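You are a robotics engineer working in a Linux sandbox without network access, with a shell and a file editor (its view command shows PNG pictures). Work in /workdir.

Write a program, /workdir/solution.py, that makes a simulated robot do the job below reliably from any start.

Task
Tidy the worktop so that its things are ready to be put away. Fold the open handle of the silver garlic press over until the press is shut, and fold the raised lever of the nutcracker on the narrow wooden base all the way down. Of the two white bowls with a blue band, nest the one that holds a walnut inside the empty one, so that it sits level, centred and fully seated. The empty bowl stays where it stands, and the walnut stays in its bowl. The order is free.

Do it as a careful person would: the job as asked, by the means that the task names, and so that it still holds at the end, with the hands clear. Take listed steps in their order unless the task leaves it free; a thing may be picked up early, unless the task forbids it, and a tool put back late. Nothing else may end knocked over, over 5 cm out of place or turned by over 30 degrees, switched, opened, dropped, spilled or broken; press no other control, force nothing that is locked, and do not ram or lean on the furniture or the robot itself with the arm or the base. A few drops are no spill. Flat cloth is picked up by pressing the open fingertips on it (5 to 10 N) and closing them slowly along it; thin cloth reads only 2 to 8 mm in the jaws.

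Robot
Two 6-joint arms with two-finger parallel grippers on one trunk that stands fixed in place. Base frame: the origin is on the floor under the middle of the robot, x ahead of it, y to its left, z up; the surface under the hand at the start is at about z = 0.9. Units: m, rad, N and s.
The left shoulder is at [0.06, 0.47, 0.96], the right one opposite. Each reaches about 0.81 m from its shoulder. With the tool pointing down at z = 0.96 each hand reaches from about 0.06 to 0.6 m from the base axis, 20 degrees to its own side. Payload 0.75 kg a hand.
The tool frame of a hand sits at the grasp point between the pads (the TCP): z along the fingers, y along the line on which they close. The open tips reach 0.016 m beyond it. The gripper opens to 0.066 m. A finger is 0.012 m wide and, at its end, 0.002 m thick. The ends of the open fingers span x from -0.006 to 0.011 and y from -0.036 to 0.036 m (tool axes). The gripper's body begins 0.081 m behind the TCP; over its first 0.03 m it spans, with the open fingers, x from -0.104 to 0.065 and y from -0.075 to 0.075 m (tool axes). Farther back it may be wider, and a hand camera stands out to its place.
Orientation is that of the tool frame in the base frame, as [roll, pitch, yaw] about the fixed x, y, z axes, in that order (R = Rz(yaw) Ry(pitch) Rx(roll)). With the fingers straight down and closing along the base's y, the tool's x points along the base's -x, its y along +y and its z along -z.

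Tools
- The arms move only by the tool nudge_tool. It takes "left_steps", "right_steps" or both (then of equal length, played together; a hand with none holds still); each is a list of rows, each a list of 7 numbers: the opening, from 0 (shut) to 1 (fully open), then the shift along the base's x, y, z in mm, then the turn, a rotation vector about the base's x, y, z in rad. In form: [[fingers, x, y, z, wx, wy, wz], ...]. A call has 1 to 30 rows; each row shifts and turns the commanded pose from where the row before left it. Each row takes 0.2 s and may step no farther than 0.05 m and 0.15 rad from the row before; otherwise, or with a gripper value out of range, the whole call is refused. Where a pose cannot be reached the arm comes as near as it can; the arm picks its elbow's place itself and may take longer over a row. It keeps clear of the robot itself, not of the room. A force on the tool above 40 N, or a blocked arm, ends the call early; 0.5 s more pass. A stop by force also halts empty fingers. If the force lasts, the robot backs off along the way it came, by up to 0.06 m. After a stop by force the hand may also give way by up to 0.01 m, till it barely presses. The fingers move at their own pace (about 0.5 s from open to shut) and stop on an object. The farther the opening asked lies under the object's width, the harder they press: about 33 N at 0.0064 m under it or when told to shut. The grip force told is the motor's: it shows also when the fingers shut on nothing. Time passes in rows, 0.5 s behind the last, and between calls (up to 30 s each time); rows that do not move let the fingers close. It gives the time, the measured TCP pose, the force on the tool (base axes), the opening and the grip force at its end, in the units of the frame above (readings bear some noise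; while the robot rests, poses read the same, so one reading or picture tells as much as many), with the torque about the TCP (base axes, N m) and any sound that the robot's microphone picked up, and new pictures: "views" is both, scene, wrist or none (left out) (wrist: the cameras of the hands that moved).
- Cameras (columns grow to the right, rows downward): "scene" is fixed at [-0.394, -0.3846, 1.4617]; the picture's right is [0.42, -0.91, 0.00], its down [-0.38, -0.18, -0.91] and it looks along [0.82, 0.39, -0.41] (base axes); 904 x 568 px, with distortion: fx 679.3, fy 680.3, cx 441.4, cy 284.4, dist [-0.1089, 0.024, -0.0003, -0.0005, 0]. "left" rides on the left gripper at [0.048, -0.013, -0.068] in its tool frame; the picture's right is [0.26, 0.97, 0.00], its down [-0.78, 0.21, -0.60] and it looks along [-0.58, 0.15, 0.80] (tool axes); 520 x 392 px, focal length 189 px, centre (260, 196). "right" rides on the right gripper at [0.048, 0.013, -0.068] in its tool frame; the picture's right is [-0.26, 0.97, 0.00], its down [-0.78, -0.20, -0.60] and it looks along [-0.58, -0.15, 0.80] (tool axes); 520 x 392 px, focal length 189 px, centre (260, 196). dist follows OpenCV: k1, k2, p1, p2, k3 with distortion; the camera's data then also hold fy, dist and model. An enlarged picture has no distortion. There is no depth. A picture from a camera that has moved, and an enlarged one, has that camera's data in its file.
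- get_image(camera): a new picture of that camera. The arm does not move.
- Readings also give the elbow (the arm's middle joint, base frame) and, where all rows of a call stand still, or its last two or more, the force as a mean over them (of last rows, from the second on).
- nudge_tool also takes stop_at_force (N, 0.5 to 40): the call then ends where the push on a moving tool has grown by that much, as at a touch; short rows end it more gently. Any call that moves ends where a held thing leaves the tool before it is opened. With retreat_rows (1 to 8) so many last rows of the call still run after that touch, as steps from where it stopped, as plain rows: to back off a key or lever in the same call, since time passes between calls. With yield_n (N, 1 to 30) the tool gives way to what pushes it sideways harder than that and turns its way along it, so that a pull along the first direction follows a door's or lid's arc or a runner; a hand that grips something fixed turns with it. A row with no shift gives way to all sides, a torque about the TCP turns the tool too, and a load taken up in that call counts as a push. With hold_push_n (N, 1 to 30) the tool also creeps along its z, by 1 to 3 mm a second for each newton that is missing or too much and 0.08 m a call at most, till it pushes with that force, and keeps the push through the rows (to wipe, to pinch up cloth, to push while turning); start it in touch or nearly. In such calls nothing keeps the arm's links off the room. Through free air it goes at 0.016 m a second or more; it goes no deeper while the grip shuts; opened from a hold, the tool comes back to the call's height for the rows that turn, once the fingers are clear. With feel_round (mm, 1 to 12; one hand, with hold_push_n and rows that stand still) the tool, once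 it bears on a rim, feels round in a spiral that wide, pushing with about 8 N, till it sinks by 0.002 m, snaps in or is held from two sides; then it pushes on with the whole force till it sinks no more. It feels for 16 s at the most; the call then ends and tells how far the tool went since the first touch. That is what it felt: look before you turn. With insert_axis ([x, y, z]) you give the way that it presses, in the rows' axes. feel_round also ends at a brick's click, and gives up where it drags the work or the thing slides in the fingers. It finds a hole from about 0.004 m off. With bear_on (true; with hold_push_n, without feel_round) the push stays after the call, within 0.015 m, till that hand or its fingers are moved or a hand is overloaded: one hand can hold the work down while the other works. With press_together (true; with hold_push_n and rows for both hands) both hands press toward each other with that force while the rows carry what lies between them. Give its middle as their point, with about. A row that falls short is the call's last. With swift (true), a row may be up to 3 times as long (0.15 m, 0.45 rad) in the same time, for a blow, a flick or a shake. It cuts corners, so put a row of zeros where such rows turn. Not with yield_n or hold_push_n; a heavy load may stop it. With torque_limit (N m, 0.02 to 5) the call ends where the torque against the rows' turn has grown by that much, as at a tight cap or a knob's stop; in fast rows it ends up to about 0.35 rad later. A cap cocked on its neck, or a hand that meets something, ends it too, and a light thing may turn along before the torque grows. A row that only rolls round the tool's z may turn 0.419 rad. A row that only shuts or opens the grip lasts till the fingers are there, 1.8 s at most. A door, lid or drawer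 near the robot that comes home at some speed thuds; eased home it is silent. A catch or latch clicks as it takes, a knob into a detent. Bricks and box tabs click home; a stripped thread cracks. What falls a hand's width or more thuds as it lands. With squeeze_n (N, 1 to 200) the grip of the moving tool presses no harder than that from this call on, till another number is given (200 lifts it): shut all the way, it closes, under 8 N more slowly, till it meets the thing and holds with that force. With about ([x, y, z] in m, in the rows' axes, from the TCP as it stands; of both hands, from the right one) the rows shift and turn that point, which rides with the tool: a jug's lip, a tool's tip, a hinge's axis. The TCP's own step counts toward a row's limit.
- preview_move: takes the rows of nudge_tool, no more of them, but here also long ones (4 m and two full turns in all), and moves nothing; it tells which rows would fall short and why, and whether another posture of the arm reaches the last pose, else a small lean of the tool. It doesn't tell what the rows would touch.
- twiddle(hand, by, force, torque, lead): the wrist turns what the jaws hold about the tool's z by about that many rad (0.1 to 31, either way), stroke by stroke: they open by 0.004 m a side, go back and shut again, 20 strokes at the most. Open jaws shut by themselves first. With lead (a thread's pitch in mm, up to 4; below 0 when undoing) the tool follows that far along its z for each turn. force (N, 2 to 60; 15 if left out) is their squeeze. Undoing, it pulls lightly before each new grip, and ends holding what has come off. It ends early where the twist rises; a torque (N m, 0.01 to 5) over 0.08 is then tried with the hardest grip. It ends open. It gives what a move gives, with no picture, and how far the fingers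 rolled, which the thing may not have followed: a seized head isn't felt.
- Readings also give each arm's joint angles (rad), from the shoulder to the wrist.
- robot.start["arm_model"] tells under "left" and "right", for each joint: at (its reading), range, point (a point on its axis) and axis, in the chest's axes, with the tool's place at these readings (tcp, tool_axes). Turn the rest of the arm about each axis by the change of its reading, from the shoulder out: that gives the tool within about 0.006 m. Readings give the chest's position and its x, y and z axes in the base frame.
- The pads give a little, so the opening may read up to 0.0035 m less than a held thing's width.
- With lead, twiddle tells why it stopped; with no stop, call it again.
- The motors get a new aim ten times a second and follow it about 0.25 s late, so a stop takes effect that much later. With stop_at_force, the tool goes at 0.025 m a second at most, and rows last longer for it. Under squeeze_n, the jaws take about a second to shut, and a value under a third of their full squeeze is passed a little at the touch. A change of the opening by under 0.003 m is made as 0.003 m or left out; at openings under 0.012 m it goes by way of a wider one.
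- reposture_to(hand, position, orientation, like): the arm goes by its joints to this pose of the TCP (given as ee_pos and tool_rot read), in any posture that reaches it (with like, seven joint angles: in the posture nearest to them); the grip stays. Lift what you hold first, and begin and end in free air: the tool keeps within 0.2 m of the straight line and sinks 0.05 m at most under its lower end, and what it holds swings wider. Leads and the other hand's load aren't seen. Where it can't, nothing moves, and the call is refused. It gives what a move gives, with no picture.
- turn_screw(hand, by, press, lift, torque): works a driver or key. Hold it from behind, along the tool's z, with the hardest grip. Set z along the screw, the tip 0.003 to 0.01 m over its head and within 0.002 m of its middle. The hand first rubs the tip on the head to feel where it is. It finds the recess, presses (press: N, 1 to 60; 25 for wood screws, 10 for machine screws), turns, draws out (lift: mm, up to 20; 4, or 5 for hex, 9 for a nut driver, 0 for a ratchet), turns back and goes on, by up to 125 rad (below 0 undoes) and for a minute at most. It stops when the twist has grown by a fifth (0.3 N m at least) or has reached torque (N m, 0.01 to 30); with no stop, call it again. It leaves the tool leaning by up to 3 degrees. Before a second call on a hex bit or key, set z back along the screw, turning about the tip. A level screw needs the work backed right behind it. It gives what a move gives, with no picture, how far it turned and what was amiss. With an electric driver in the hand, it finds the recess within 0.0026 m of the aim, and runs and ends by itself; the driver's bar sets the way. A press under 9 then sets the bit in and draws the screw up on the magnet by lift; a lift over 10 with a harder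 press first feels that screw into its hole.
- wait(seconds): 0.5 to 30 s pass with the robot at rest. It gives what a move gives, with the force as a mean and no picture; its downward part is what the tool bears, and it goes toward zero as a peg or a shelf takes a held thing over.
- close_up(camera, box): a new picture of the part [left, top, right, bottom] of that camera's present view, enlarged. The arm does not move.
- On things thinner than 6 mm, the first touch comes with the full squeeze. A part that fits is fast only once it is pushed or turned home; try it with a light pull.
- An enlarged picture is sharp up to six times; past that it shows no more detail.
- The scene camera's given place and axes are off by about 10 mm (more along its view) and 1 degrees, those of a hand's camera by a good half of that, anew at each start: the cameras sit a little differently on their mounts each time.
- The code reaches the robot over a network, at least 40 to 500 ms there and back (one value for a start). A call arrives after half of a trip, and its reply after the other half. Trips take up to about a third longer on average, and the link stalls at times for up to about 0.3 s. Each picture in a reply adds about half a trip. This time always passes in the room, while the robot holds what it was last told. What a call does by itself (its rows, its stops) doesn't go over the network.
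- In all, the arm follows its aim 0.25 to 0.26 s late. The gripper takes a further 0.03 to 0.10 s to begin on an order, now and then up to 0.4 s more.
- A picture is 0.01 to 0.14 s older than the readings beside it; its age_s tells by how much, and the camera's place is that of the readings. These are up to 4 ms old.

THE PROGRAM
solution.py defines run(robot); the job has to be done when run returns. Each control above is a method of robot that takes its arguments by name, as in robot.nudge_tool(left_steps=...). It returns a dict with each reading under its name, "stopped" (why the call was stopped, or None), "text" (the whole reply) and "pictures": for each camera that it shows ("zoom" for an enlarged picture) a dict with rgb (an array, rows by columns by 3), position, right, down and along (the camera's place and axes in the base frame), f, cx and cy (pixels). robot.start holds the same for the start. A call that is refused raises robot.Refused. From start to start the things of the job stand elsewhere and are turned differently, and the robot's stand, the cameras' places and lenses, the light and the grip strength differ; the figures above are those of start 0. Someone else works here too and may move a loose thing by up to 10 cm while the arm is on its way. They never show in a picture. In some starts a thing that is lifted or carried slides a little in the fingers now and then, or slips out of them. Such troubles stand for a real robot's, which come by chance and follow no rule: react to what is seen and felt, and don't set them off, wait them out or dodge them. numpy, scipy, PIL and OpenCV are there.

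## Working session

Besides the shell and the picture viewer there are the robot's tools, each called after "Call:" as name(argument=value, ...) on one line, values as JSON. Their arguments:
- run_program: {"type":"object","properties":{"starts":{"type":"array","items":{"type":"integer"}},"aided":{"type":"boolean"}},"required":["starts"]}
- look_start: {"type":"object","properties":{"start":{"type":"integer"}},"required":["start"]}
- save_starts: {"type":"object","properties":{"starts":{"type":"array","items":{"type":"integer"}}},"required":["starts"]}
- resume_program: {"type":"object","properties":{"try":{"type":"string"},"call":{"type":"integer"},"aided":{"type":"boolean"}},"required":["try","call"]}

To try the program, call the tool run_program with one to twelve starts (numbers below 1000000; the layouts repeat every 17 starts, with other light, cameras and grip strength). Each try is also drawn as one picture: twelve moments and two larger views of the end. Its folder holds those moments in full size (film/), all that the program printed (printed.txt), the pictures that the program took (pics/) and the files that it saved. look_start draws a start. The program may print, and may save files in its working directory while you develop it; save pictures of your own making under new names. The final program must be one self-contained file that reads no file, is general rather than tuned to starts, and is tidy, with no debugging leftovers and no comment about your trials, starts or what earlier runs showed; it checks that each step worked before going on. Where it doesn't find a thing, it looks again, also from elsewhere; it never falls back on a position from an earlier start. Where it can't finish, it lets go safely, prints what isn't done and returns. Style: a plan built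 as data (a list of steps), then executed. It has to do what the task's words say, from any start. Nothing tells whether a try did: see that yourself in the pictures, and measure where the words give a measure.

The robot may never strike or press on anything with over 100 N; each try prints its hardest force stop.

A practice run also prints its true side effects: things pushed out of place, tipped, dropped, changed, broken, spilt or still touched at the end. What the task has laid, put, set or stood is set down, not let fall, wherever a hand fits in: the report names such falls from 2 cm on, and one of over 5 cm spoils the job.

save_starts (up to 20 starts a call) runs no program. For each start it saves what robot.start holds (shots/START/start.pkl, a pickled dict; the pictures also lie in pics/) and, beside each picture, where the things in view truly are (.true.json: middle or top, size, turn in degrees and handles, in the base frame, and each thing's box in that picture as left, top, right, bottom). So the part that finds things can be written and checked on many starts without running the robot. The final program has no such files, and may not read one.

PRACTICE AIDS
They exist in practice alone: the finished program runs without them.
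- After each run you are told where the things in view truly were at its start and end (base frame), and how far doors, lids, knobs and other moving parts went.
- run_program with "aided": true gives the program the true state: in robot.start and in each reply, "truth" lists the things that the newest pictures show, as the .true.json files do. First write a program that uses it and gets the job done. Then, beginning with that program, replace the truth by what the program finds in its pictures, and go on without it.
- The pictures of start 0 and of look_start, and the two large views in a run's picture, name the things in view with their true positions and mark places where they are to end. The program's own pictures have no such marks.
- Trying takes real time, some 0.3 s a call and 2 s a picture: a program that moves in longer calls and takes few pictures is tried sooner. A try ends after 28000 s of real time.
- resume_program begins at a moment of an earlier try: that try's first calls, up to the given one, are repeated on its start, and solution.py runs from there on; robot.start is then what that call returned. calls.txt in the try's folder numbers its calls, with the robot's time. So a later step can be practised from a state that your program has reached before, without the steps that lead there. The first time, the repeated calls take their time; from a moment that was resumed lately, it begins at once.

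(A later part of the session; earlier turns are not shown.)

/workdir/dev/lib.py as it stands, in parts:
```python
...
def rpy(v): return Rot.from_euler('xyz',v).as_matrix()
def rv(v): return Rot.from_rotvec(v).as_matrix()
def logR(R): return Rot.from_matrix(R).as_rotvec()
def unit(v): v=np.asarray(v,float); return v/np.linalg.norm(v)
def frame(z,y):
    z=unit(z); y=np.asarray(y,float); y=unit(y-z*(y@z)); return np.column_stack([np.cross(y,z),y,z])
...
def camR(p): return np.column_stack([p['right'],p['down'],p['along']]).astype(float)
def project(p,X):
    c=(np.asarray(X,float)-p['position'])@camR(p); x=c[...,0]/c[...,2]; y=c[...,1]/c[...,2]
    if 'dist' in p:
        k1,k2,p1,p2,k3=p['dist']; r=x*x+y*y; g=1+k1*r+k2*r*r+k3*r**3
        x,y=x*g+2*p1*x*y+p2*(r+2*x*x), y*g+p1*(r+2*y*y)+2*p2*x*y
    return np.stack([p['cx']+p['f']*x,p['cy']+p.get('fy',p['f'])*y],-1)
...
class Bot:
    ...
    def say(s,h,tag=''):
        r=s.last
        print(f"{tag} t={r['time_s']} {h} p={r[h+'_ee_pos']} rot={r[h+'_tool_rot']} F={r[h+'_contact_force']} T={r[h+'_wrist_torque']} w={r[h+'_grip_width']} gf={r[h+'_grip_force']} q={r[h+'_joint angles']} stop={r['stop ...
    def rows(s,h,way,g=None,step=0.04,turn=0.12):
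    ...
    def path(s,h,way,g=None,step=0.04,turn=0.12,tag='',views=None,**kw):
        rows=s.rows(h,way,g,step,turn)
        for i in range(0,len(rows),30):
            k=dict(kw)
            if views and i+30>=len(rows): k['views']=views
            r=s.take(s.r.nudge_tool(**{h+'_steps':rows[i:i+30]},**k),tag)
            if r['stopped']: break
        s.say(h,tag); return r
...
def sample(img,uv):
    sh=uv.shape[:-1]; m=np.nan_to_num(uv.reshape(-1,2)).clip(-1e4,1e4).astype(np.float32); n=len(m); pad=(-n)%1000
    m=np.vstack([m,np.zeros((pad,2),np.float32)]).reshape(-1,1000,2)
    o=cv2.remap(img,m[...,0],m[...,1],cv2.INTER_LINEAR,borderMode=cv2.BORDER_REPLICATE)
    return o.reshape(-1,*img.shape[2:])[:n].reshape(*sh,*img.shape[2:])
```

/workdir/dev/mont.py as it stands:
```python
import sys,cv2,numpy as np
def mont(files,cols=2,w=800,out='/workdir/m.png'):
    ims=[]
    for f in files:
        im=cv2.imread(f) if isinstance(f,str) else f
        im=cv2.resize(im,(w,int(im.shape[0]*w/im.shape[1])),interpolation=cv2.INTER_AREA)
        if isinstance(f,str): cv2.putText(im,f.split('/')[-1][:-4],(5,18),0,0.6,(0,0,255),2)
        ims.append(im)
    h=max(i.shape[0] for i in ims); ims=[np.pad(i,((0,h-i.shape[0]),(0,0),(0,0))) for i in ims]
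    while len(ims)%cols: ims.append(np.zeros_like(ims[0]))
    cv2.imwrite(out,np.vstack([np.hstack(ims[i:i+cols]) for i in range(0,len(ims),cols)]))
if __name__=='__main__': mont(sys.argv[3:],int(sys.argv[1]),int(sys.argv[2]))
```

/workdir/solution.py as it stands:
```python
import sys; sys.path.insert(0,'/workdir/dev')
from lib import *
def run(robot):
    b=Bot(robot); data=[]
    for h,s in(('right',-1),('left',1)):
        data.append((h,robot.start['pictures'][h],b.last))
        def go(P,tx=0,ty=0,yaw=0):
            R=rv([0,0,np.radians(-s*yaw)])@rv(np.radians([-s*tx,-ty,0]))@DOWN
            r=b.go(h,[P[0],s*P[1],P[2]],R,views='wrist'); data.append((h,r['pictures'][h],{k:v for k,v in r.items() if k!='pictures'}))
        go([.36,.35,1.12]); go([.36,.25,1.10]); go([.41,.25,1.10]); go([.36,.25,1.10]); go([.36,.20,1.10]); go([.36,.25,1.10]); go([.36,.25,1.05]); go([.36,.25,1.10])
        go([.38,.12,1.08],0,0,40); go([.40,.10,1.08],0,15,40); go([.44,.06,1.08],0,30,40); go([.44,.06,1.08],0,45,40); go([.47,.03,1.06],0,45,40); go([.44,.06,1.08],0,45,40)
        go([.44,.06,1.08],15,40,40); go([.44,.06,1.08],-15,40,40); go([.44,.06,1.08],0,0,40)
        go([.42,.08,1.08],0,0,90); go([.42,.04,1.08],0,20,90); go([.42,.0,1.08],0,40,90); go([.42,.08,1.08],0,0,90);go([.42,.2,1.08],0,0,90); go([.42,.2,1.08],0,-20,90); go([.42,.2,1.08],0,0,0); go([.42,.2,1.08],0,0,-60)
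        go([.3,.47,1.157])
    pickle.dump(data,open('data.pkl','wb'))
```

```bash
cd /workdir && cat > dev/mount.py <<'E'
from lib import *
from scipy.optimize import least_squares
def finger_edges(w):
    out=[];tan=[];ins=[]
    for s in(-1,1):
        m=np.array([1,s,1.]); o=np.array([0,w/2,0.016])
        for A,B,n in [((.0074,.0025,0),(.0190,.0092,-.04),20),((-.0022,0,0),(-.0088,0,-.04),20),((-.0022,0,0),(.0074,0,0),8)]:
            A=(o+A)*m;B=(o+B)*m
            for f in (np.arange(n)+1)/(n+1): out.append(A+f*(B-A)); tan.append(unit(B-A)); ins.append((o+[.002,.004,-.02])*m)
    return np.array(out),np.array(tan),np.array(ins)
def mount(p,t,R,w=0.066):
    c0=R.T@(p['position']-t); R0=R.T@camR(p); X,T,I=finger_edges(w)
    def pr(X,e):
        x=(X-c0-e[...,None,:])@R0
        return np.stack([p['cx']+p['f']*x[...,0]/x[...,2],p['cy']+p['f']*x[...,1]/x[...,2]],-1)
    def nor(e):
        u=pr(X,e); t=pr(X+1e-4*T,e)-u; n=np.c_[t[:,1],-t[:,0]]; n/=np.linalg.norm(n,axis=1)[:,None]
        return u,n*np.sign(((u-pr(I,e))*n).sum(1))[:,None]
    g0=np.log(p['rgb'].astype(np.float32).mean(2)+15); g=cv2.GaussianBlur(g0,(0,0),1.2); n=nor(np.zeros(3))[1]
    G=np.stack(np.meshgrid(np.arange(-20,21,1.5),np.arange(-20,21,1.5),np.arange(-30,31,2.5)),-1).reshape(-1,3)/1000@R0.T
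    u=pr(X,G); sc=np.clip(sample(g,u+3*n)-sample(g,u-3*n),-.5,.6).mean(1)-0.5*sample(g,u-3*n).mean(1); e=G[sc.argmax()]
    for W in(5,3,2,2):
        u,n=nor(e); s=np.arange(-W-2,W+2.01,.25); f=np.exp(sample(cv2.GaussianBlur(g0,(0,0),0.6),u[:,None]+s[None,:,None]*n[:,None]))
        k=((f[:,12:-4]-f[:,4:-12])/f[:,:-16]**1.5).argmax(1); o=u+s[8:-8][k][:,None]*n
        e=least_squares(lambda e:((pr(X,e)-o)*n).sum(1),e,loss='soft_l1',f_scale=.5,x_scale=.001).x
    return c0+e,R0
E
cat > dev/t4.py <<'E'
import sys; sys.path.insert(0,'/workdir/dev')
from mount import *
from scipy.sparse import lil_matrix
D=pickle.load(open(sys.argv[1],'rb'))
M={}
for h in('left','right'):
    ms=[mount(p,np.array(r[h+'_ee_pos']),rpy(r[h+'_tool_rot'])) for hh,p,r in D[:] if hh==h and 1][:26:4]
    print(h,np.array([m[0] for m in ms]).T*1000); M[h]=(np.median([m[0] for m in ms],0),Rot.from_matrix([m[1] for m in ms]).mean().as_matrix())
V=[];sift=cv2.SIFT_create(4000)
for h,p,r in D:
    t=np.array(r[h+'_ee_pos']);R=rpy(r[h+'_tool_rot']); q=dict(p); q['position']=t+R@M[h][0]; Rc=R@M[h][1]; q['right'],q['down'],q['along']=Rc.T
    c=q['position'][:2]+0.1*unit(Rc[:2,2]); xs,ys=np.meshgrid(np.arange(-250,250)*.001+c[0],np.arange(-250,250)*.001+c[1]); X=np.stack([xs,ys,0*xs+.9],-1)
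    uv=project(q,X); g=cv2.cvtColor(p['rgb'],cv2.COLOR_RGB2GRAY); o=sample(g,uv); ok=((X-q['position'])@Rc[:,2]>.02)&(uv[...,0]>4)&(uv[...,0]<515)&(uv[...,1]>4)&(uv[...,1]<387)
    k,d=sift.detectAndCompute(o,ok.astype(np.uint8)); P=np.array([a.pt for a in k]); W=np.c_[(P-250)*.001+c,np.full(len(P),.9)]
    u=project(q,W); V.append(dict(h=h,t=t,R=R,W=W,d=d,n=np.c_[(u-[p['cx'],p['cy']])/p['f'],np.ones(len(u))]@M[h][1].T,r=r))
pairs=[];bf=cv2.BFMatcher(); rng=np.random.default_rng(0)
for i in range(len(V)):
    for j in range(i):
        if np.linalg.norm(V[i]['t']-V[j]['t'])>0.3: continue
        m=[a for a,b in bf.knnMatch(V[i]['d'],V[j]['d'],k=2) if a.distance<.75*b.distance]
        a=np.array([x.queryIdx for x in m],int);b=np.array([x.trainIdx for x in m],int)
        ok=np.linalg.norm(V[i]['W'][a]-V[j]['W'][b],axis=1)<.05; a=a[ok];b=b[ok]
        if len(a)<25: continue
        H,inl=cv2.findHomography(V[i]['W'][a,:2]*1000,V[j]['W'][b,:2]*1000,cv2.RANSAC,1.5)
        if H is None or inl.sum()<25: continue
        k=rng.permutation(np.flatnonzero(inl))[:40]; pairs.append((i,j,a[k],b[k]))
print(len(pairs))
I=np.concatenate([[i]*len(a) for i,j,a,b in pairs]);J=np.concatenate([[j]*len(a) for i,j,a,b in pairs])
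NA=np.concatenate([V[i]['n'][a] for i,j,a,b in pairs]);NB=np.concatenate([V[j]['n'][b] for i,j,a,b in pairs])
T0=np.array([v['t'] for v in V]);R0=np.array([v['R'] for v in V]);C0=np.array([M[v['h']][0] for v in V])
def res(x):
    x=x.reshape(-1,6); R=rv(x[:,3:])@R0; c=T0+x[:,:3]+np.einsum('nij,nj->ni',R,C0)
    def hit(I,N): d=np.einsum('nij,nj->ni',R[I],N); s=(.9-c[I,2:])/d[:,2:]; return (c[I]+d*s)[:,:2],s*np.linalg.norm(d,axis=1)[:,None]
    a,sa=hit(I,NA);b,sb=hit(J,NB)
    return np.r_[((a-b)/(sa+sb)*2*189).ravel(),(x[:,:3]/.02).ravel(),(x[:,3:]/.3).ravel()]
S=lil_matrix((len(I)*2+6*len(V),6*len(V)),dtype=int)
for k in range(6):
    for m in(0,1): S[np.arange(len(I))*2+m,I*6+k]=1; S[np.arange(len(I))*2+m,J*6+k]=1
    S[len(I)*2+(k//3)*3*len(V)+np.arange(len(V))*3+k%3,np.arange(len(V))*6+k]=1
x=np.zeros(6*len(V))
from scipy.optimize._numdiff import approx_derivative
from scipy.sparse import diags
for it in range(12):
    f=res(x); Jm=approx_derivative(res,x,method='2-point',sparsity=S.tocsr()); w=1/(1+(f/.5)**2); w[len(I)*2:]=1
    x-=np.linalg.solve((Jm.T@diags(w)@Jm).toarray(),Jm.T@(w*f))
print(np.median(abs(f[:len(I)*2])))
for v,e in zip(V,x.reshape(-1,6)):
    print(v['h'][0],v['t'].round(3),'dp',(e[:3]*1000).round(1),'dR',np.degrees(e[3:]).round(1),'tool',np.degrees(v['R'].T@e[3:]).round(1),'q',np.delete(v['r'][v['h']+'_joint angles'],2).round(2))
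pickle.dump(([{k:v[k] for k in('h','t','R','r')} for v in V],x.reshape(-1,6)),open('dev/sfm.pkl','wb'))
E
time python3 dev/t4.py runs/007_start13/data.pkl | sed 's/  */ /g'
```

```text
left [[ 48.9556 49.0492 49.1375 46.4566 46.4607 44.2977 49.047 ]
 [-12.5108 -12.6838 -12.5107 -10.0465 -10.2261 -14.7494 -12.605 ]
 [-69.6447 -70.2279 -70.8074 -61.7952 -62.1291 -59.9391 -69.9211]]
right [[ 40.6654 40.5532 40.5571 40.7791 38.9973 35.1934 40.9117]
 [ 16.6608 16.5641 16.7323 16.2324 13.2434 15.1732 16.2924]
 [-62.5397 -61.2937 -61.7155 -62.144 -55.0178 -44.481 -62.6678]]
842
0.0728862949725087
r [ 0.3 -0.47 1.158] dp [ 1.1 3.8 -0.1] dR [-0.9 1. -0.6] tool [0.9 1. 0.6] q [-0. -0.34 1.58 0. 1.9 -0. ]
r [ 0.358 -0.353 1.12 ] dp [ 0.4 0.9 -0.2] dR [-1.3 0.6 -0.5] tool [1.3 0.6 0.5] q [ 0.37 -0.11 1.49 0. 1.77 0.37]
r [ 0.358 -0.248 1.099] dp [ 1.5 0.3 -0.6] dR [-1.6 0.4 -0.4] tool [1.6 0.4 0.4] q [ 0.64 0.05 1.38 -0. 1.72 0.64]
r [ 0.411 -0.247 1.1 ] dp [ 0.7 1.2 -0.8] dR [-1.5 0.5 -0.5] tool [1.5 0.5 0.5] q [ 0.57 0.21 1.17 -0. 1.76 0.57]
r [ 0.369 -0.25 1.093] dp [ 1.6 0.5 -0.6] dR [-1.6 0.5 -0.4] tool [1.6 0.5 0.5] q [ 0.62 0.09 1.35 -0. 1.72 0.62]
r [ 0.355 -0.203 1.105] dp [ 1.5 -0.9 -0.5] dR [-1.6 0.3 -0.5] tool [1.6 0.3 0.5] q [0.74 0.13 1.25 0. 1.74 0.73]
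r [ 0.362 -0.244 1.093] dp [ 1.4 0.7 -0.6] dR [-1.5 0.3 -0.3] tool [1.5 0.3 0.4] q [0.64 0.08 1.36 0. 1.72 0.65]
r [ 0.359 -0.252 1.051] dp [ 1.3 0.4 -0.5] dR [-1.6 0.4 -0.4] tool [1.6 0.4 0.4] q [0.63 0.04 1.56 0. 1.55 0.63]
r [ 0.359 -0.252 1.101] dp [ 1.4 0.4 -1.3] dR [-1.6 0.5 -0.5] tool [1.6 0.5 0.5] q [0.63 0.04 1.39 0. 1.7 0.63]
r [ 0.381 -0.122 1.084] dp [ 0.8 -1.1 -0.2] dR [-1.3 0.2 -0.7] tool [0.9 1. 0.7] q [0.82 0.44 0.87 0.01 1.82 0.13]
r [ 0.402 -0.097 1.066] dp [ 0.6 -0.5 -1.9] dR [-1.3 0.4 -0.4] tool [0.8 1.1 0.3] q [ 0.84 0.38 1.05 -0.03 1.5 0.13]
r [ 0.44 -0.061 1.077] dp [ 0.7 0.2 -3.2] dR [-0.9 0.5 -0.5] tool [0.6 1. 0.2] q [ 0.85 0.36 1.11 -0.09 1.16 0.16]
r [ 0.439 -0.059 1.081] dp [ 1.9 1. -4.3] dR [-0.8 0.5 -0.4] tool [0.4 0.9 0.1] q [ 0.87 0.21 1.42 -0.18 0.74 0.26]
r [ 0.463 -0.033 1.074] dp [ 1.3 0.7 -4.1] dR [-0.7 0.5 -0.4] tool [0.5 0.8 0.1] q [ 0.86 0.32 1.3 -0.18 0.73 0.24]
r [ 0.446 -0.053 1.067] dp [ 2.4 1.9 -5. ] dR [-0.8 0.4 -0.3] tool [0.4 0.8 0. ] q [ 0.87 0.25 1.41 -0.18 0.73 0.25]
r [ 0.439 -0.063 1.075] dp [-0.2 2.2 -4.7] dR [-0.8 0.8 0. ] tool [0.1 1.1 0.2] q [ 0.75 0.23 1.39 0.28 0.83 -0.05]
r [ 0.437 -0.065 1.1 ] dp [ 2.8 -0.2 -3.3] dR [-0.4 0.1 -0.7] tool [0.6 0.5 0.3] q [ 0.96 0.25 1.3 -0.48 0.97 0.39]
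r [ 0.439 -0.06 1.084] dp [-1. -1.4 -2.8] dR [-1. 0.3 -0.8] tool [0.8 0.9 0.5] q [ 0.87 0.78 0.29 -0.14 1.86 0.11]
r [ 0.434 -0.064 1.087] dp [-1.5 -2. -2.9] dR [-0.8 0.4 -0.7] tool [0.3 1. 0.6] q [ 0.85 0.79 0.24 -0.08 1.91 -0.1 ]
r [ 0.422 -0.041 1.063] dp [ 0.2 -0.9 -2.1] dR [-1. 0.8 -0.3] tool [-0.6 1. 0.5] q [ 0.78 0.68 0.56 0.25 1.68 -0.73]
r [0.42 0.002 1.074] dp [-0.5 0.2 -3.9] dR [-0.9 1.1 0.6] tool [-1.2 0.9 0.2] q [ 0.76 0.52 0.92 0.5 1.23 -0.86]
r [ 0.418 -0.058 1.095] dp [-1.3 -3. -7.2] dR [-1.6 1.4 -0.4] tool [-1.2 1.6 0.7] q [ 0.79 0.74 0.3 0.18 1.9 -0.72]
r [ 0.423 -0.192 1.074] dp [0.5 0.1 0.6] dR [-0.8 0.7 -0.5] tool [-0.7 0.8 0.5] q [ 0.65 0.38 1. 0. 1.78 -0.92]
r [ 0.416 -0.207 1.092] dp [ 0.2 -0.2 1.1] dR [-0.7 0.4 -0.8] tool [-0.6 0.7 0.6] q [ 0.75 0.48 0.81 -0.28 2.04 -0.93]
r [ 0.423 -0.198 1.067] dp [ 1. 0.7 -0.2] dR [-1.6 0.4 -0.4] tool [1.6 0.4 0.5] q [ 0.65 0.39 1. -0.01 1.8 0.64]
r [ 0.421 -0.2 1.079] dp [ 2.1 0.7 -0.6] dR [-2. 0.8 -0.5] tool [ 1.7 -1.4 0.5] q [ 0.66 0.36 1.02 -0.04 1.79 1.7 ]
r [ 0.301 -0.471 1.172] dp [ 0.9 4. -0. ] dR [-0.9 1. -0.7] tool [0.9 1. 0.7] q [-0.04 -0.31 1.51 0.04 1.96 -0.01]
l [0.3 0.47 1.158] dp [-2.4 10.3 4.1] dR [ 3.5 -1.3 1.1] tool [-3.5 -1.3 -1.1] q [ 0. -0.34 1.59 -0. 1.9 0. ]
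l [0.356 0.352 1.118] dp [-0.1 6.2 2.3] dR [ 3.3 -2.8 0.5] tool [-3.3 -2.8 -0.5] q [ 0.38 -0.12 1.51 0. 1.76 0.38]
l [0.363 0.251 1.099] dp [1.2 2.2 0.7] dR [ 2.6 -3.6 0.3] tool [-2.6 -3.6 -0.3] q [ 0.63 0.06 1.37 -0. 1.72 0.63]
l [0.41 0.247 1.098] dp [0.2 1.7 0.6] dR [ 2.8 -3.4 0.4] tool [-2.8 -3.4 -0.4] q [ 0.57 0.2 1.18 -0. 1.75 0.57]
l [0.367 0.249 1.093] dp [1.8 1.5 0.7] dR [ 2.7 -3.6 0.2] tool [-2.6 -3.6 -0.4] q [ 0.62 0.09 1.35 -0. 1.73 0.63]
l [0.354 0.203 1.107] dp [1.5 0.3 0.5] dR [ 2.2 -3.9 0.5] tool [-2.2 -3.9 -0.4] q [0.74 0.13 1.25 0. 1.74 0.74]
l [0.363 0.243 1.094] dp [1. 0.7 0.8] dR [ 2.6 -3.7 0.3] tool [-2.6 -3.7 -0.4] q [ 0.64 0.08 1.35 -0. 1.72 0.65]
l [0.359 0.251 1.051] dp [1.1 2.3 0.6] dR [ 2.7 -3.7 -0.3] tool [-2.7 -3.7 0.3] q [0.63 0.04 1.56 0. 1.55 0.63]
l [0.359 0.253 1.102] dp [1.1 1.7 0.2] dR [ 2.7 -3.5 0.3] tool [-2.7 -3.5 -0.2] q [0.63 0.04 1.39 0. 1.71 0.63]
l [0.38 0.122 1.085] dp [ 0.4 -1.4 -0.8] dR [ 1.8 -3.8 0.8] tool [-3.8 -1.8 -0.7] q [0.82 0.44 0.86 0.01 1.83 0.13]
l [0.403 0.097 1.064] dp [ 0.1 -2. -0. ] dR [ 1.6 -3.7 0.1] tool [-3.6 -1.8 0.7] q [ 0.84 0.37 1.06 -0.03 1.48 0.13]
l [0.439 0.06 1.078] dp [-1.8 -3.3 1.2] dR [ 1.6 -3.7 -0.3] tool [-3. -1.8 2. ] q [ 0.85 0.36 1.1 -0.08 1.16 0.16]
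l [0.442 0.06 1.081] dp [-4.9 -6.4 2.5] dR [ 1.5 -3.7 -1.2] tool [-1.6 -1.9 3.3] q [ 0.86 0.21 1.42 -0.17 0.74 0.25]
l [0.463 0.034 1.074] dp [-5.4 -6.2 3. ] dR [ 1.4 -3.8 -1.1] tool [-1.6 -2. 3.4] q [ 0.86 0.32 1.3 -0.18 0.72 0.24]
l [0.447 0.054 1.067] dp [-4.6 -7. 2.5] dR [ 1.4 -3.8 -1.4] tool [-1.5 -2.1 3.4] q [ 0.86 0.25 1.41 -0.18 0.73 0.25]
l [0.436 0.062 1.072] dp [-3.3 -3.9 -1.7] dR [ 2.1 -3.7 -0.6] tool [-2.6 -1.1 3.3] q [ 0.75 0.23 1.39 0.27 0.83 -0.04]
l [0.438 0.064 1.102] dp [-4. -6.6 5.7] dR [ 1.1 -3.8 -1.2] tool [-1.9 -2.6 2.6] q [ 0.96 0.25 1.29 -0.48 0.97 0.38]
l [0.439 0.061 1.088] dp [-1.2 -2.3 0.9] dR [ 1.3 -3.6 1.5] tool [-3.7 -1.8 -0.8] q [ 0.87 0.78 0.26 -0.14 1.87 0.11]
l [0.436 0.063 1.076] dp [-1.2 -1.9 2.2] dR [ 1.2 -3.6 1.5] tool [-3.8 -1.3 -1. ] q [ 0.86 0.78 0.3 -0.09 1.88 -0.05]
l [0.421 0.041 1.077] dp [-0.3 -2.2 -4.2] dR [ 1.9 -3.1 1.3] tool [-3.4 1.9 -0.2] q [ 0.78 0.66 0.56 0.26 1.68 -0.72]
l [ 0.422 -0.001 1.069] dp [-2.5 -2.6 -6.7] dR [ 2.2 -3.1 0.5] tool [-2.7 2.1 1.5] q [ 0.76 0.54 0.91 0.51 1.24 -0.85]
l [0.418 0.059 1.098] dp [-0.2 -2.4 -2.6] dR [ 1.6 -2.9 1.9] tool [-3.3 1.6 -1.1] q [ 0.79 0.75 0.29 0.18 1.91 -0.72]
l [0.421 0.194 1.069] dp [ 1.1 1.5 -0.1] dR [ 2.5 -3.2 0.4] tool [-3.2 2.5 -0.5] q [ 0.65 0.37 1.03 0. 1.77 -0.92]
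l [0.417 0.205 1.093] dp [0.6 0.1 3.2] dR [ 2.3 -3.5 0.5] tool [-3.2 2.3 -1.6] q [ 0.75 0.5 0.78 -0.29 2.06 -0.94]
l [0.423 0.196 1.067] dp [ 0.8 0.2 -0.1] dR [ 2.6 -3.7 0.2] tool [-2.6 -3.6 -0.5] q [ 0.65 0.39 1. -0.02 1.8 0.64]
l [0.422 0.201 1.078] dp [ 2.3 -0.2 0.4] dR [ 2.9 -3.7 0.3] tool [ 1.8 -4.3 -0.5] q [ 0.65 0.36 1.02 -0.04 1.79 1.69]
l [0.302 0.47 1.172] dp [-3.3 9.7 3.3] dR [ 3.7 -1.2 1.2] tool [-3.7 -1.3 -1.3] q [-0.04 -0.3 1.51 0.05 1.97 -0.01]
real	2m29.621s
user	3m52.816s
sys	0m4.239s
```

```bash
cd /workdir && cat > dev/t5.py <<'E'
import sys; sys.path.insert(0,'/workdir/dev')
from lib import *
from scipy.optimize import least_squares
V,X=pickle.load(open('dev/sfm.pkl','rb')); st=pickle.load(open('shots/13/start.pkl','rb'))
J=[0,1,3,4,5,6]
def fk(h,q,full=False):
    m=st['arm_model'][h]; R=np.eye(3); t=np.array([0,0,0.9602]); ax=[];pt=[]
    for k,j in enumerate(J):
        a=unit(m['axis'][j]);p=np.array(m['point'][j]); ax.append(R@a); pt.append(R@p+t); Q=rv(a*(q[k]-m['at'][j])); t=t+R@(p-Q@p); R=R@Q
    P=R@m['tcp']+t; T=R@np.array(m['tool_axes']).T
    return (P,T,np.array(ax),np.array(pt)) if full else (P,T)
for h in('right','left'):
    idx=[i for i,v in enumerate(V) if v['h']==h]; Q=[np.array(V[i]['r'][h+'_joint angles'])[J] for i in idx]
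    print('fk vs read',np.array([np.r_[(fk(h,q)[0]-V[i]['t'])*1000,np.degrees(logR(fk(h,q)[1]@V[i]['R'].T))] for i,q in zip(idx,Q)]).std(0))
    for mode in (0,1):
        def res(v):
            r=[]
            for i,q in zip(idx,Q):
                P,T,ax,pt=fk(h,q,True); dq=v[:6].copy()
                if mode:
                    W=pt[4]; m=[(0.8,(pt[1]+pt[2])/2,1),(0.7,(pt[2]+W)/2,2),(0.8,P-0.1*T[:,2],5)]
                    tau=np.array([sum(ms*9.8*np.cross(c-pt[k],[0,0,-1])@ax[k] for ms,c,kk in m if k<=kk) for k in range(6)])
                    dq+=tau*np.r_[0,v[16],v[17],v[18],v[18],0]
                P2,T2=fk(h,q+dq); P2=P2+T2@v[6:9]; T2=T2@rv(v[9:12])
                G=rv([0,0,v[15]]); P2=G@P2+v[12:15]; T2=G@T2
                r.append(np.r_[(P2-P-X[i,:3])*1000,np.degrees(logR(T2@T.T)-X[i,3:])*3])
            return np.r_[np.ravel(r),v[:6]/0.1,v[6:9]/0.01,v[9:12]/0.03,v[12:15]/0.01,v[15]/0.03,v[16:]/0.05]
        o=least_squares(res,np.zeros(19),loss='soft_l1'); r=o.fun[:6*len(idx)].reshape(-1,6)/[1,1,1,3,3,3]; v=o.x
        print(h,mode,'off',np.degrees(v[:6]).round(2),'mount',(v[6:9]*1000).round(1),np.degrees(v[9:12]).round(2),'gauge',(v[12:15]*1000).round(1),np.degrees(v[15]).round(2),'k',np.degrees(v[16:]).round(2),'\n  rms',r.std(0).round(2),'max',abs(r).max(0).round(2))
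E
python3 dev/t5.py
```

```text
fk vs read [0.3123 0.317  0.3534 0.0508 0.0742 0.0644]
right 0 off [-0.07  0.06 -0.61 -0.55  2.19  0.88] mount [ 0.7  0.9 -0.3] [ 0.14 -0.59  0.08] gauge [ 2.5  0.7 -3.6] 0.65 k [0. 0. 0.] 
  rms [0.4  0.51 0.97 0.14 0.13 0.14] max [1.01 1.04 4.62 0.61 0.62 0.36]
right 1 off [-0.07 -0.03  0.13 -0.55  2.15  0.9 ] mount [ 0.8  0.9 -0.5] [ 0.14 -0.63  0.08] gauge [ 2.7  0.6 -3.5] 0.69 k [ 0.01 -0.18  0.09] 
  rms [0.4  0.51 0.91 0.14 0.12 0.13] max [1.19 0.96 4.23 0.55 0.53 0.34]
fk vs read [0.2434 0.2555 0.3011 0.0607 0.0623 0.0495]
left 0 off [ 1.58  0.9  -0.29 -4.34 -1.51  0.5 ] mount [1.  0.  1.3] [ 0.28 -0.32 -0.04] gauge [-3.9 -2.2  6.2] 0.76 k [0. 0. 0.] 
  rms [0.49 0.46 0.72 0.08 0.09 0.08] max [1.62 1.18 2.17 0.33 0.33 0.18]
left 1 off [ 1.59  0.81 -1.55 -4.33 -1.43  0.48] mount [ 0.8 -0.   1.5] [ 0.26 -0.23 -0.04] gauge [-4.  -2.1  5.4] 0.77 k [ 0.01  0.33 -0.29] 
  rms [0.46 0.43 0.54 0.1  0.1  0.08] max [1.54 1.08 1.84 0.33 0.38 0.17]
```

```bash
cd /workdir
cat > dev/p1_core.py <<'E'
"""Tidy the worktop: fold the nutcracker's lever, shut the garlic press, nest the bowls.

The arms' readings are some degrees off and the cameras sit loosely on their mounts, so each
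hand camera is first placed against its own fingers, and each arm's joint offsets are found
from the grain of the worktop. The things are then found by their shapes in the pictures.
"""
from functools import cached_property

import cv2
import numpy as np
from scipy.optimize import least_squares
from scipy.spatial.transform import Rotation

TOP = 0.9                       # height of the worktop
FULL_OPENING = 0.066
UP = np.array([0.0, 0.0, 1.0])


class Setback(Exception):
    """A step did not go as it should; the message tells what was seen or felt."""


# ---------------------------------------------------------------- geometry

def unit(v):
    v = np.asarray(v, float)
    return v / np.linalg.norm(v, axis=-1, keepdims=True)


def heading(angle):
    """Level unit vector(s) at this angle from the base's x."""
    angle = np.asarray(angle, float)
    return np.stack([np.cos(angle), np.sin(angle), np.zeros_like(angle)], -1)


def turn(vector):
    """Rotation matrices of rotation vectors."""
    vector = np.array(vector, float)
    matrices = Rotation.from_rotvec(vector.reshape(-1, 3)).as_matrix()
    return matrices.reshape(*vector.shape, 3)


def pose(place=(0, 0, 0), axes=np.eye(3)):
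    """4 x 4 poses from places and rotation matrices."""
    place, axes = np.asarray(place, float), np.asarray(axes, float)
    result = np.zeros(np.broadcast_shapes(place.shape[:-1], axes.shape[:-2]) + (4, 4))
    result[..., :3, :3], result[..., :3, 3], result[..., 3, 3] = axes, place, 1
    return result


def tool_pose(place, along, closing):
    """The tool at a place, its fingers pointing `along` and closing along `closing`."""
    z = unit(along)
    y = unit(closing - z * np.sum(z * closing, -1, keepdims=True))
    y, z = np.broadcast_arrays(y, z)
    return pose(place, np.stack([np.cross(y, z), y, z], -1))


def shifted(poses, shift):
    return pose(poses[..., :3, 3] + shift, poses[..., :3, :3])


def carry(poses, points):
    """Points (n x 3) given in the poses' own axes, in the base frame."""
    return np.asarray(points, float) @ np.swapaxes(poses[..., :3, :3], -1, -2) + poses[..., None, :3, 3]


def step_between(start, end):
    """Shift and rotation vector, in base axes, that lead from one pose to another."""
    rotation = Rotation.from_matrix(end[:3, :3] @ start[:3, :3].T)
    return end[:3, 3] - start[:3, 3], rotation.as_rotvec()


def stepped(start, shift, rotation):
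    return pose(start[:3, 3] + shift, turn(rotation) @ start[:3, :3])


def ramp(value, zero, one):
    return np.clip((value - zero) / (one - zero), 0, 1)


# ---------------------------------------------------------------- pictures

def sample(image, pixels):
    """The image's values at sub-pixel places."""
    flat = np.clip(pixels.reshape(-1, 2), -1e4, 1e4).astype(np.float32)
    grid = np.pad(flat, ((0, -len(flat) % 1024), (0, 0))).reshape(-1, 1024, 2)
    values = cv2.remap(image, grid, None, cv2.INTER_LINEAR, borderMode=cv2.BORDER_REPLICATE)
    return values.reshape(-1, *image.shape[2:])[:len(flat)].reshape(pixels.shape[:-1] + image.shape[2:])


def stated_pose(picture):
    axes = np.column_stack([picture["right"], picture["down"], picture["along"]])
    return pose(picture["position"], Rotation.from_matrix(axes).as_matrix())


class View:
    """A picture with its camera's pose; `hidden` holds solids that may stand before the scene."""

    def __init__(self, picture, camera, hidden=()):
        self.rgb, self.camera, self.hidden = picture["rgb"], camera, hidden
        self.focal = np.array([picture["f"], picture.get("fy", picture["f"])], float)
        self.centre = np.array([picture["cx"], picture["cy"]], float)
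        self.radial = np.array(picture.get("dist", [0, 0]), float)[:2]
        self.size = np.array(self.rgb.shape[1::-1])

    @property
    def origin(self):
        return self.camera[:3, 3]

    def depth(self, points):
        return (points - self.origin) @ self.camera[:3, 2]

    def project(self, points):
        local = (points - self.origin) @ self.camera[:3, :3]
        flat = local[..., :2] / np.maximum(local[..., 2:], 1e-3)
        if self.radial.any():
            square = np.minimum(np.sum(flat ** 2, -1, keepdims=True), 1.5)
            flat = flat * (1 + self.radial[0] * square + self.radial[1] * square ** 2)
        return flat * self.focal + self.centre

    def shows(self, points):
        return (sample(self.open_area, self.project(points)) > 0.99) & (self.depth(points) > 0.02)

    @cached_property
    def open_area(self):
        area = np.zeros(self.rgb.shape[:2], np.float32)
        area[2:-2, 2:-2] = 1
        for solid in self.hidden:
            ahead = solid[self.depth(solid) > 0.004]
            if len(ahead) > 2:
                outline = cv2.convexHull(np.clip(self.project(ahead), -8000, 8000).astype(np.int32))
                cv2.fillConvexPoly(area, outline, 0)
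        return area

    @cached_property
    def grey(self):
        return self.rgb.astype(np.float32).mean(2)


# ---------------------------------------------------------------- arms

def finger_solids(width):
    """Points, in tool axes, that enclose each finger."""
    sections = [(0.018, -0.004, 0.009, 0.005), (-0.025, -0.011, 0.022, 0.013),
                (-0.045, -0.015, 0.031, 0.032), (-0.085, -0.022, 0.034, 0.04)]
    z, back, front, thick = np.array(sections).T
    levels = np.linspace(z[0], z[-1], 22)
    back, front, thick = (np.interp(-levels, -z, v) for v in (back, front, thick))
    points = np.array([(x, width / 2 + y, level)
                       for level, b, f, t in zip(levels, back, front, thick)
                       for x in np.linspace(b, f, 4) for y in (-0.001, t)])
    return [points, points * [1, -1, 1]]


class Arm:
    """One arm: its kinematics, its calibration and its moves. Poses are true ones unless named read."""

    JOINTS = [0, 1, 3, 4, 5, 6]
    ROW_SHIFT, ROW_TURN = 0.045, 0.14

    def __init__(self, robot, side):
        self.robot, self.side, self.reply = robot, side, robot.start
        model = robot.start["arm_model"][side]
        chest = np.array(robot.start["chest position"])
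        self.at = np.array(model["at"])[self.JOINTS]
        self.limits = np.array(model["range"])[self.JOINTS]
        self.points = np.array(model["point"])[self.JOINTS] + chest
        self.axes = unit(np.array(model["axis"])[self.JOINTS])
        self.home = pose(model["tcp"] + chest,
                         Rotation.from_matrix(np.transpose(model["tool_axes"])).as_matrix())
        self.shoulder, elbow, wrist = self.points[[1, 2, 4]]
        self.upper, self.fore, self.hand = np.linalg.norm(
            [elbow - self.shoulder, wrist - elbow, self.home[:3, 3] - wrist], axis=1)
        senses = [UP, (0, -1, 0), (0, 1, 0), wrist - elbow, (0, 1, 0), self.home[:3, 2]]
        self.signs = np.sign(np.sum(self.axes * senses, 1))
        self.home_angles = self._link_angles(self.home)[0]
        self.command = self.read_pose
        self.opening = 1.0
        self.stated_mount = np.linalg.inv(self.read_pose) @ stated_pose(robot.start["pictures"][side])
        self.mount_shift = np.zeros(3)
        self.errors = np.zeros(12)      # joint offsets, shift of the whole arm, turn of the camera
        self.calibrated = False

    # readings

    @property
    def joints(self):
        return np.array(self.reply[self.side + "_joint angles"])[self.JOINTS]

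    @property
    def width(self):
        return self.reply[self.side + "_grip_width"]

    @property
    def read_pose(self):
        return pose(self.reply[self.side + "_ee_pos"],
                    Rotation.from_euler("xyz", self.reply[self.side + "_tool_rot"]).as_matrix())

    @property
    def pose(self):
        return self.correction(self.joints) @ self.read_pose

    # kinematics

    def forward(self, joints):
        rotations = turn(self.axes * (joints - self.at)[..., None])
        links = pose(self.points - (rotations @ self.points[..., None])[..., 0], rotations)
        result = self.home
        for k in reversed(range(6)):
            result = links[..., k, :, :] @ result
        return result

    def _link_angles(self, poses):
        x, y, z, place = np.moveaxis(poses[..., :3, :], -1, 0)
        wrist = place - self.hand * z - self.shoulder
        span = np.linalg.norm(wrist, axis=-1)
        bend = np.arccos(np.clip((span ** 2 - self.upper ** 2 - self.fore ** 2)
                                 / (2 * self.upper * self.fore), -1, 1))
        swing = np.arctan2(wrist[..., 1], wrist[..., 0])
        rise = np.arcsin(wrist[..., 2] / span) + np.arctan2(self.fore * np.sin(bend),
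                                                            self.upper + self.fore * np.cos(bend))
        ahead = heading(swing) * np.cos(rise - bend)[..., None] + UP * np.sin(rise - bend)[..., None]
        left = heading(swing + np.pi / 2)
        above = np.cross(ahead, left)
        roll = np.arctan2(np.sum(left * z, -1), -np.sum(above * z, -1))
        pitch = np.arccos(np.clip(np.sum(ahead * z, -1), -1, 1))
        twist = np.arctan2(np.sum(ahead * y, -1), -np.sum(ahead * x, -1))
        return np.stack([swing, rise, bend, roll, pitch, twist], -1), span

    def inverse(self, poses):
        return self.at + self.signs * (self._link_angles(poses)[0] - self.home_angles)

    def ease(self, poses):
        """How well poses suit the arm: 1 with room to spare, below 0 where it cannot take them."""
        poses = shifted(poses, -self.errors[6:9])
        angles, span = self._link_angles(poses)
        joints = self.inverse(poses) - self.errors[:6]
        to_limit = np.minimum(joints - self.limits[:, 0], self.limits[:, 1] - joints)
        return np.minimum.reduce([
            (self.upper + self.fore - 0.004 - span) / 0.04, (span - 0.2) / 0.08,
            (angles[..., 4] - 0.25) / 0.3, (np.delete(to_limit, 2, -1).min(-1) - 0.08) / 0.3,
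            np.ones_like(span)])

    def correction(self, joints, errors=None):
        """What turns the read pose at these joint angles into the true one."""
        errors = self.errors if errors is None else errors
        return pose(errors[6:9]) @ self.forward(joints + errors[:6]) @ np.linalg.inv(self.forward(joints))

    def as_read(self, target):
        joints = self.inverse(shifted(target, -self.errors[6:9])) - self.errors[:6]
        return np.linalg.inv(self.correction(joints)) @ target

    # the hand's camera

    def mount(self, errors=None):
        """The camera's pose in tool axes. Its turn is about the fingertips, against which it was placed."""
        rotation = turn((self.errors if errors is None else errors)[9:])
        tips = np.array([0, 0, 0.012])
        return pose(tips - rotation @ tips, rotation) @ shifted(self.stated_mount, self.mount_shift)

    def read_pose_of(self, picture):
        return stated_pose(picture) @ np.linalg.inv(self.stated_mount)

    def view(self, picture):
        tool = self.correction(self.joints) @ self.read_pose_of(picture)
        return View(picture, tool @ self.mount(), [carry(tool, f) for f in finger_solids(self.width)])

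    # moves

    def _play(self, rows, **options):
        for first in range(0, len(rows), 30):
            chunk = rows[first:first + 30]
            self.reply = self.robot.nudge_tool(**{self.side + "_steps": chunk}, **options)
            if self.reply["stopped"]:
                self.command = self.read_pose
                raise Setback(self.reply["stopped"])
            for row in chunk:
                self.command = stepped(self.command, np.array(row[1:4]) / 1000, row[4:])

    def _command(self, commands, pace):
        rows, last = [], self.command
        for command in commands:
            shift, rotation = step_between(last, command)
            count = int(np.ceil(max(np.linalg.norm(shift) / (self.ROW_SHIFT * pace),
                                    np.linalg.norm(rotation) / (self.ROW_TURN * pace), 1)))
            rows += [[self.opening, *(1000 * shift / count).tolist(), *(rotation / count).tolist()]] * count
            last = command
        self._play(rows + [[self.opening, 0, 0, 0, 0, 0, 0]])

    def follow(self, path, pace=0.4):
        """Go through these poses in straight lines."""
        self._command([self.as_read(target) for target in path], pace)

    def settle(self, target, within=0.0015):
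        """Take up what the soft joints leave between the tool and its target."""
        for _ in range(4):
            shift, rotation = step_between(self.pose, target)
            if np.linalg.norm(shift) < within and np.linalg.norm(rotation) < 10 * within:
                return
            self._command([stepped(self.command, 0.8 * shift, 0.8 * rotation)], 0.2)

    def way_to(self, target):
        """Poses along the way that the joints take to a target."""
        start, end = self.inverse(self.pose), self.inverse(target)
        count = int(np.abs(end - start).max() / 0.1) + 2
        return np.concatenate([self.forward(np.linspace(start, end, count)[1:-1]), [target]])

    def grip(self, opening, squeeze=200):
        self.opening = float(opening)
        self._play([[self.opening, 0, 0, 0, 0, 0, 0]], squeeze_n=squeeze)


# ---------------------------------------------------------------- calibration

def finger_outline(width):
    """Points on the fingers' outlines as the hand's camera sees them, their directions, and points inside."""
    edges = [((0.0074, 0.0025, 0.016), (0.019, 0.0092, -0.024), 20),
             ((-0.0022, 0, 0.016), (-0.0088, 0, -0.024), 20),
             ((-0.0022, 0, 0.016), (0.0074, 0, 0.016), 8)]
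    aside = np.array([0, width / 2, 0])
    points = np.vstack([np.linspace(a, b, n + 2)[1:-1] for a, b, n in edges]) + aside
    directions = np.vstack([np.tile(unit(np.subtract(b, a)), (n, 1)) for a, b, n in edges])
    inside = np.tile(aside + [0.002, 0.004, -0.004], (len(points), 1))
    return [np.vstack([v, v * [1, -1, 1]]) for v in (points, directions, inside)]


def edge_normals(view, points, directions, inside):
    """Pixels of edge points, and unit normals there that point away from the inside."""
    pixels = view.project(points)
    along = view.project(points + 1e-4 * directions) - pixels
    normals = unit(along[:, ::-1] * [1, -1] + 1e-12)
    outward = np.sum((pixels - view.project(inside)) * normals, 1)
    return pixels, normals * np.where(outward < 0, -1, 1)[:, None]


def place_hand_camera(arm, pictures):
    """Find the camera's true place on its mount from the open fingers, which stand still in its pictures."""
    view = View(pictures[0], arm.stated_mount)
    greys = np.array([View(p, None).grey for p in pictures])
    logs = np.log(greys / np.median(greys, (1, 2), keepdims=True) + 0.1)
    grain = np.array([np.abs(cv2.GaussianBlur(g, (0, 0), 0.7) - cv2.GaussianBlur(g, (0, 0), 1.6)) for g in logs])
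    background = np.sort(logs, 0)[len(logs) // 2:].mean(0)
    points, directions, inside = finger_outline(FULL_OPENING)
    normals = edge_normals(view, points, directions, inside)[1]
    across, along = np.arange(-0.021, 0.022, 0.0015), np.arange(-0.03, 0.031, 0.0025)
    shifts = np.stack(np.meshgrid(across, across, along), -1).reshape(-1, 3) @ view.camera[:3, :3].T
    pixels = view.project(points - shifts[:, None])
    soft = cv2.GaussianBlur(background + 6 * np.median(grain, 0), (0, 0), 1.2)
    contrast = np.clip(sample(soft, pixels + 3 * normals) - sample(soft, pixels - 3 * normals), -0.7, 0.7)
    shift = shifts[contrast.mean(1).argmax()]
    for reach in (4, 2, 2):
        pixels, normals = edge_normals(view, points - shift, directions, inside - shift)
        offsets = np.arange(-reach - 1, reach + 1.01, 0.25)
        profiles = sample(np.exp(background), pixels[:, None] + offsets[:, None] * normals[:, None])
        found = pixels + offsets[4:-4][(profiles[:, 8:] - profiles[:, :-8]).argmax(1), None] * normals
        fit = least_squares(lambda s: np.sum((view.project(points - s) - found) * normals, 1), shift,
                            loss="cauchy", f_scale=0.5, x_scale=0.001)
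        shift = fit.x
    if np.mean(np.abs(fit.fun) < 1) < 0.7:
        raise Setback(f"the {arm.side} camera does not show its fingers clearly")
    arm.mount_shift = shift


class GrainMap:
    """Finds the arms' errors by matching the worktop's grain between the hands' pictures."""

    SPREAD = np.array([0.02, 0.02, 0.02, 0.05, 0.05, 0.05, 0.003, 0.003, 0.006, 0.008, 0.008, 0.008])
    HALF = 220      # half the side, in mm, of the patch of worktop that a picture gives

    def __init__(self, arms):
        self.arms, self.shots, self.matches = arms, [], []
        self.detector, self.matcher = cv2.SIFT_create(1500), cv2.BFMatcher()

    def add(self, arm, picture):
        """Take in a full picture of a hand at rest; gives the number of earlier ones that it overlaps."""
        view = arm.view(picture)
        corner = np.append(view.origin[:2] + 0.2 * view.camera[:2, 2] - self.HALF / 1000, TOP)
        steps = np.arange(2 * self.HALF) / 1000
        patch = corner + np.stack([*np.meshgrid(steps, steps), np.zeros((len(steps),) * 2)], -1)
        usable = cv2.erode(view.shows(patch).astype(np.uint8), np.ones((7, 7)))
        keys, marks = self.detector.detectAndCompute(sample(view.grey, view.project(patch)).astype(np.uint8), usable)
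        if len(keys) < 50:
            return 0
        places = corner + np.array([(*key.pt, 0) for key in keys]) / 1000
        shot = dict(arm=self.arms.index(arm), joints=arm.joints, read=arm.read_pose_of(picture), marks=marks,
                    places=places, rays=unit(places - view.origin) @ view.camera[:3, :3])
        distances = [np.linalg.norm(old["places"].mean(0) - places.mean(0)) for old in self.shots]
        found = [self._match(shot, k) for k in np.argsort(distances)[:6]]
        found = [match for match in found if match is not None]
        self.shots.append(shot)
        self.matches += found
        return len(found)

    def _match(self, shot, index):
        old = self.shots[index]
        pairs = [(a.queryIdx, a.trainIdx) for a, b in self.matcher.knnMatch(shot["marks"], old["marks"], k=2)
                 if a.distance < 0.75 * b.distance]
        here, there = np.array(pairs, int).reshape(-1, 2).T
        near = np.linalg.norm(shot["places"][here] - old["places"][there], axis=1) < 0.08
        here, there = here[near], there[near]
        if len(here) < 20:
            return None
        _, agree = cv2.findHomography(1000 * shot["places"][here, :2], 1000 * old["places"][there, :2],
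                                      cv2.RANSAC, 1.5)
        good = np.flatnonzero(agree)
        if len(good) < 20:
            return None
        good = good[np.linspace(0, len(good) - 1, min(len(good), 40)).astype(int)]
        return (np.tile([len(self.shots), index], (len(good), 1)),
                np.stack([shot["rays"][here[good]], old["rays"][there[good]]], 1))

    def solve(self):
        """Set the arms' errors so that matched marks fall on the same spots of the worktop."""
        if not self.matches:
            return
        shots, rays = (np.concatenate(part) for part in zip(*self.matches))
        owner, joints, read = (np.array([s[key] for s in self.shots]) for key in ("arm", "joints", "read"))

        def misfit(scaled):
            cameras = np.empty_like(read)
            for k, (arm, errors) in enumerate(zip(self.arms, scaled.reshape(-1, 12) * self.SPREAD)):
                own = owner == k
                if own.any():
                    cameras[own] = arm.correction(joints[own], errors) @ read[own] @ arm.mount(errors)
            origins = cameras[shots, :3, 3]
            directions = (cameras[shots, :3, :3] @ rays[..., None])[..., 0]
            lengths = (TOP - origins[..., 2:]) / directions[..., 2:]
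            spots = (origins + lengths * directions)[..., :2]
            gaps = ((spots[:, 0] - spots[:, 1]) / lengths.mean(1) / 0.004).ravel()
            return np.concatenate([gaps / (1 + gaps ** 2) ** 0.25 / 3, scaled])

        start = np.concatenate([arm.errors / self.SPREAD for arm in self.arms])
        result = least_squares(misfit, start, max_nfev=20, ftol=1e-4).x.reshape(-1, 12) * self.SPREAD
        for arm, errors in zip(self.arms, result):
            arm.errors = errors
E
cat > dev/t6.py <<'E'
import sys,time,pickle; sys.path.insert(0,'/workdir/dev')
from p1_core import *
np.set_printoptions(precision=2,suppress=True,linewidth=160)
D=pickle.load(open('runs/007_start13/data.pkl','rb')); V,X=pickle.load(open('dev/sfm.pkl','rb'))
class R: start=pickle.load(open('shots/13/start.pkl','rb'))
arms=[Arm(R,'left'),Arm(R,'right')]; g=GrainMap(arms)
for a in arms:
    d=[x for x in D if x[0]==a.side]
    for k in ([0,1,2,9],[11,14,19,22],[5,12,15,20,24]):
        place_hand_camera(a,[d[i][1] for i in k]); print(a.side,a.mount()[:3,3]*1000)
    e=[]
    for x in d: a.reply=x[2]; e.append(a.inverse(a.read_pose)-a.joints)
    print('ik',np.abs(e).max(0)*100)
    t=time.time()
    for i in [0,1,9,12,19,24]: a.reply=d[i][2]; print(g.add(a,d[i][1]),end=' ')
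    t1=time.time(); g.solve(); print(t1-t,time.time()-t1)
for a in arms:
    print(np.degrees(a.errors[:6]),a.errors[6:9]*1000,np.degrees(a.errors[9:])); e=[]
    for x,v,s in zip(D,V,X):
        if x[0]==a.side:
            a.reply=x[2]; sh,ro=step_between(a.read_pose,a.pose); e.append(np.r_[(sh-s[:3])*1000,np.degrees(ro-s[3:])])
    e=np.array(e)[1:-1]; print(e.mean(0),e.std(0))
E
python3 dev/t6.py
```

```text
Traceback (most recent call last):
  File "/workdir/dev/t6.py", line 10, in <module>
    place_hand_camera(a,[d[i][1] for i in k]); print(a.side,a.mount()[:3,3]*1000)
    ~~~~~~~~~~~~~~~~~^^^^^^^^^^^^^^^^^^^^^^^^
  File "/workdir/dev/p1_core.py", line 361, in place_hand_camera
    raise Setback(f"the {arm.side} camera does not show its fingers clearly")
p1_core.Setback: the left camera does not show its fingers clearly
```

```bash
cd /workdir && cat > dev/t7.py <<'E'
import sys,time,pickle; sys.path.insert(0,'/workdir/dev')
from p1_core import *
from mont import mont
D=pickle.load(open('runs/007_start13/data.pkl','rb'))
d=[x for x in D if x[0]=='left']
mont([(255*(d[i][1]['rgb'][120:300,110:410,::-1]/255.)**.6).astype(np.uint8) for i in (0,1,2,9,12,19)],3,500)
E
python3 dev/t7.py
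```

```text
(no output)
```

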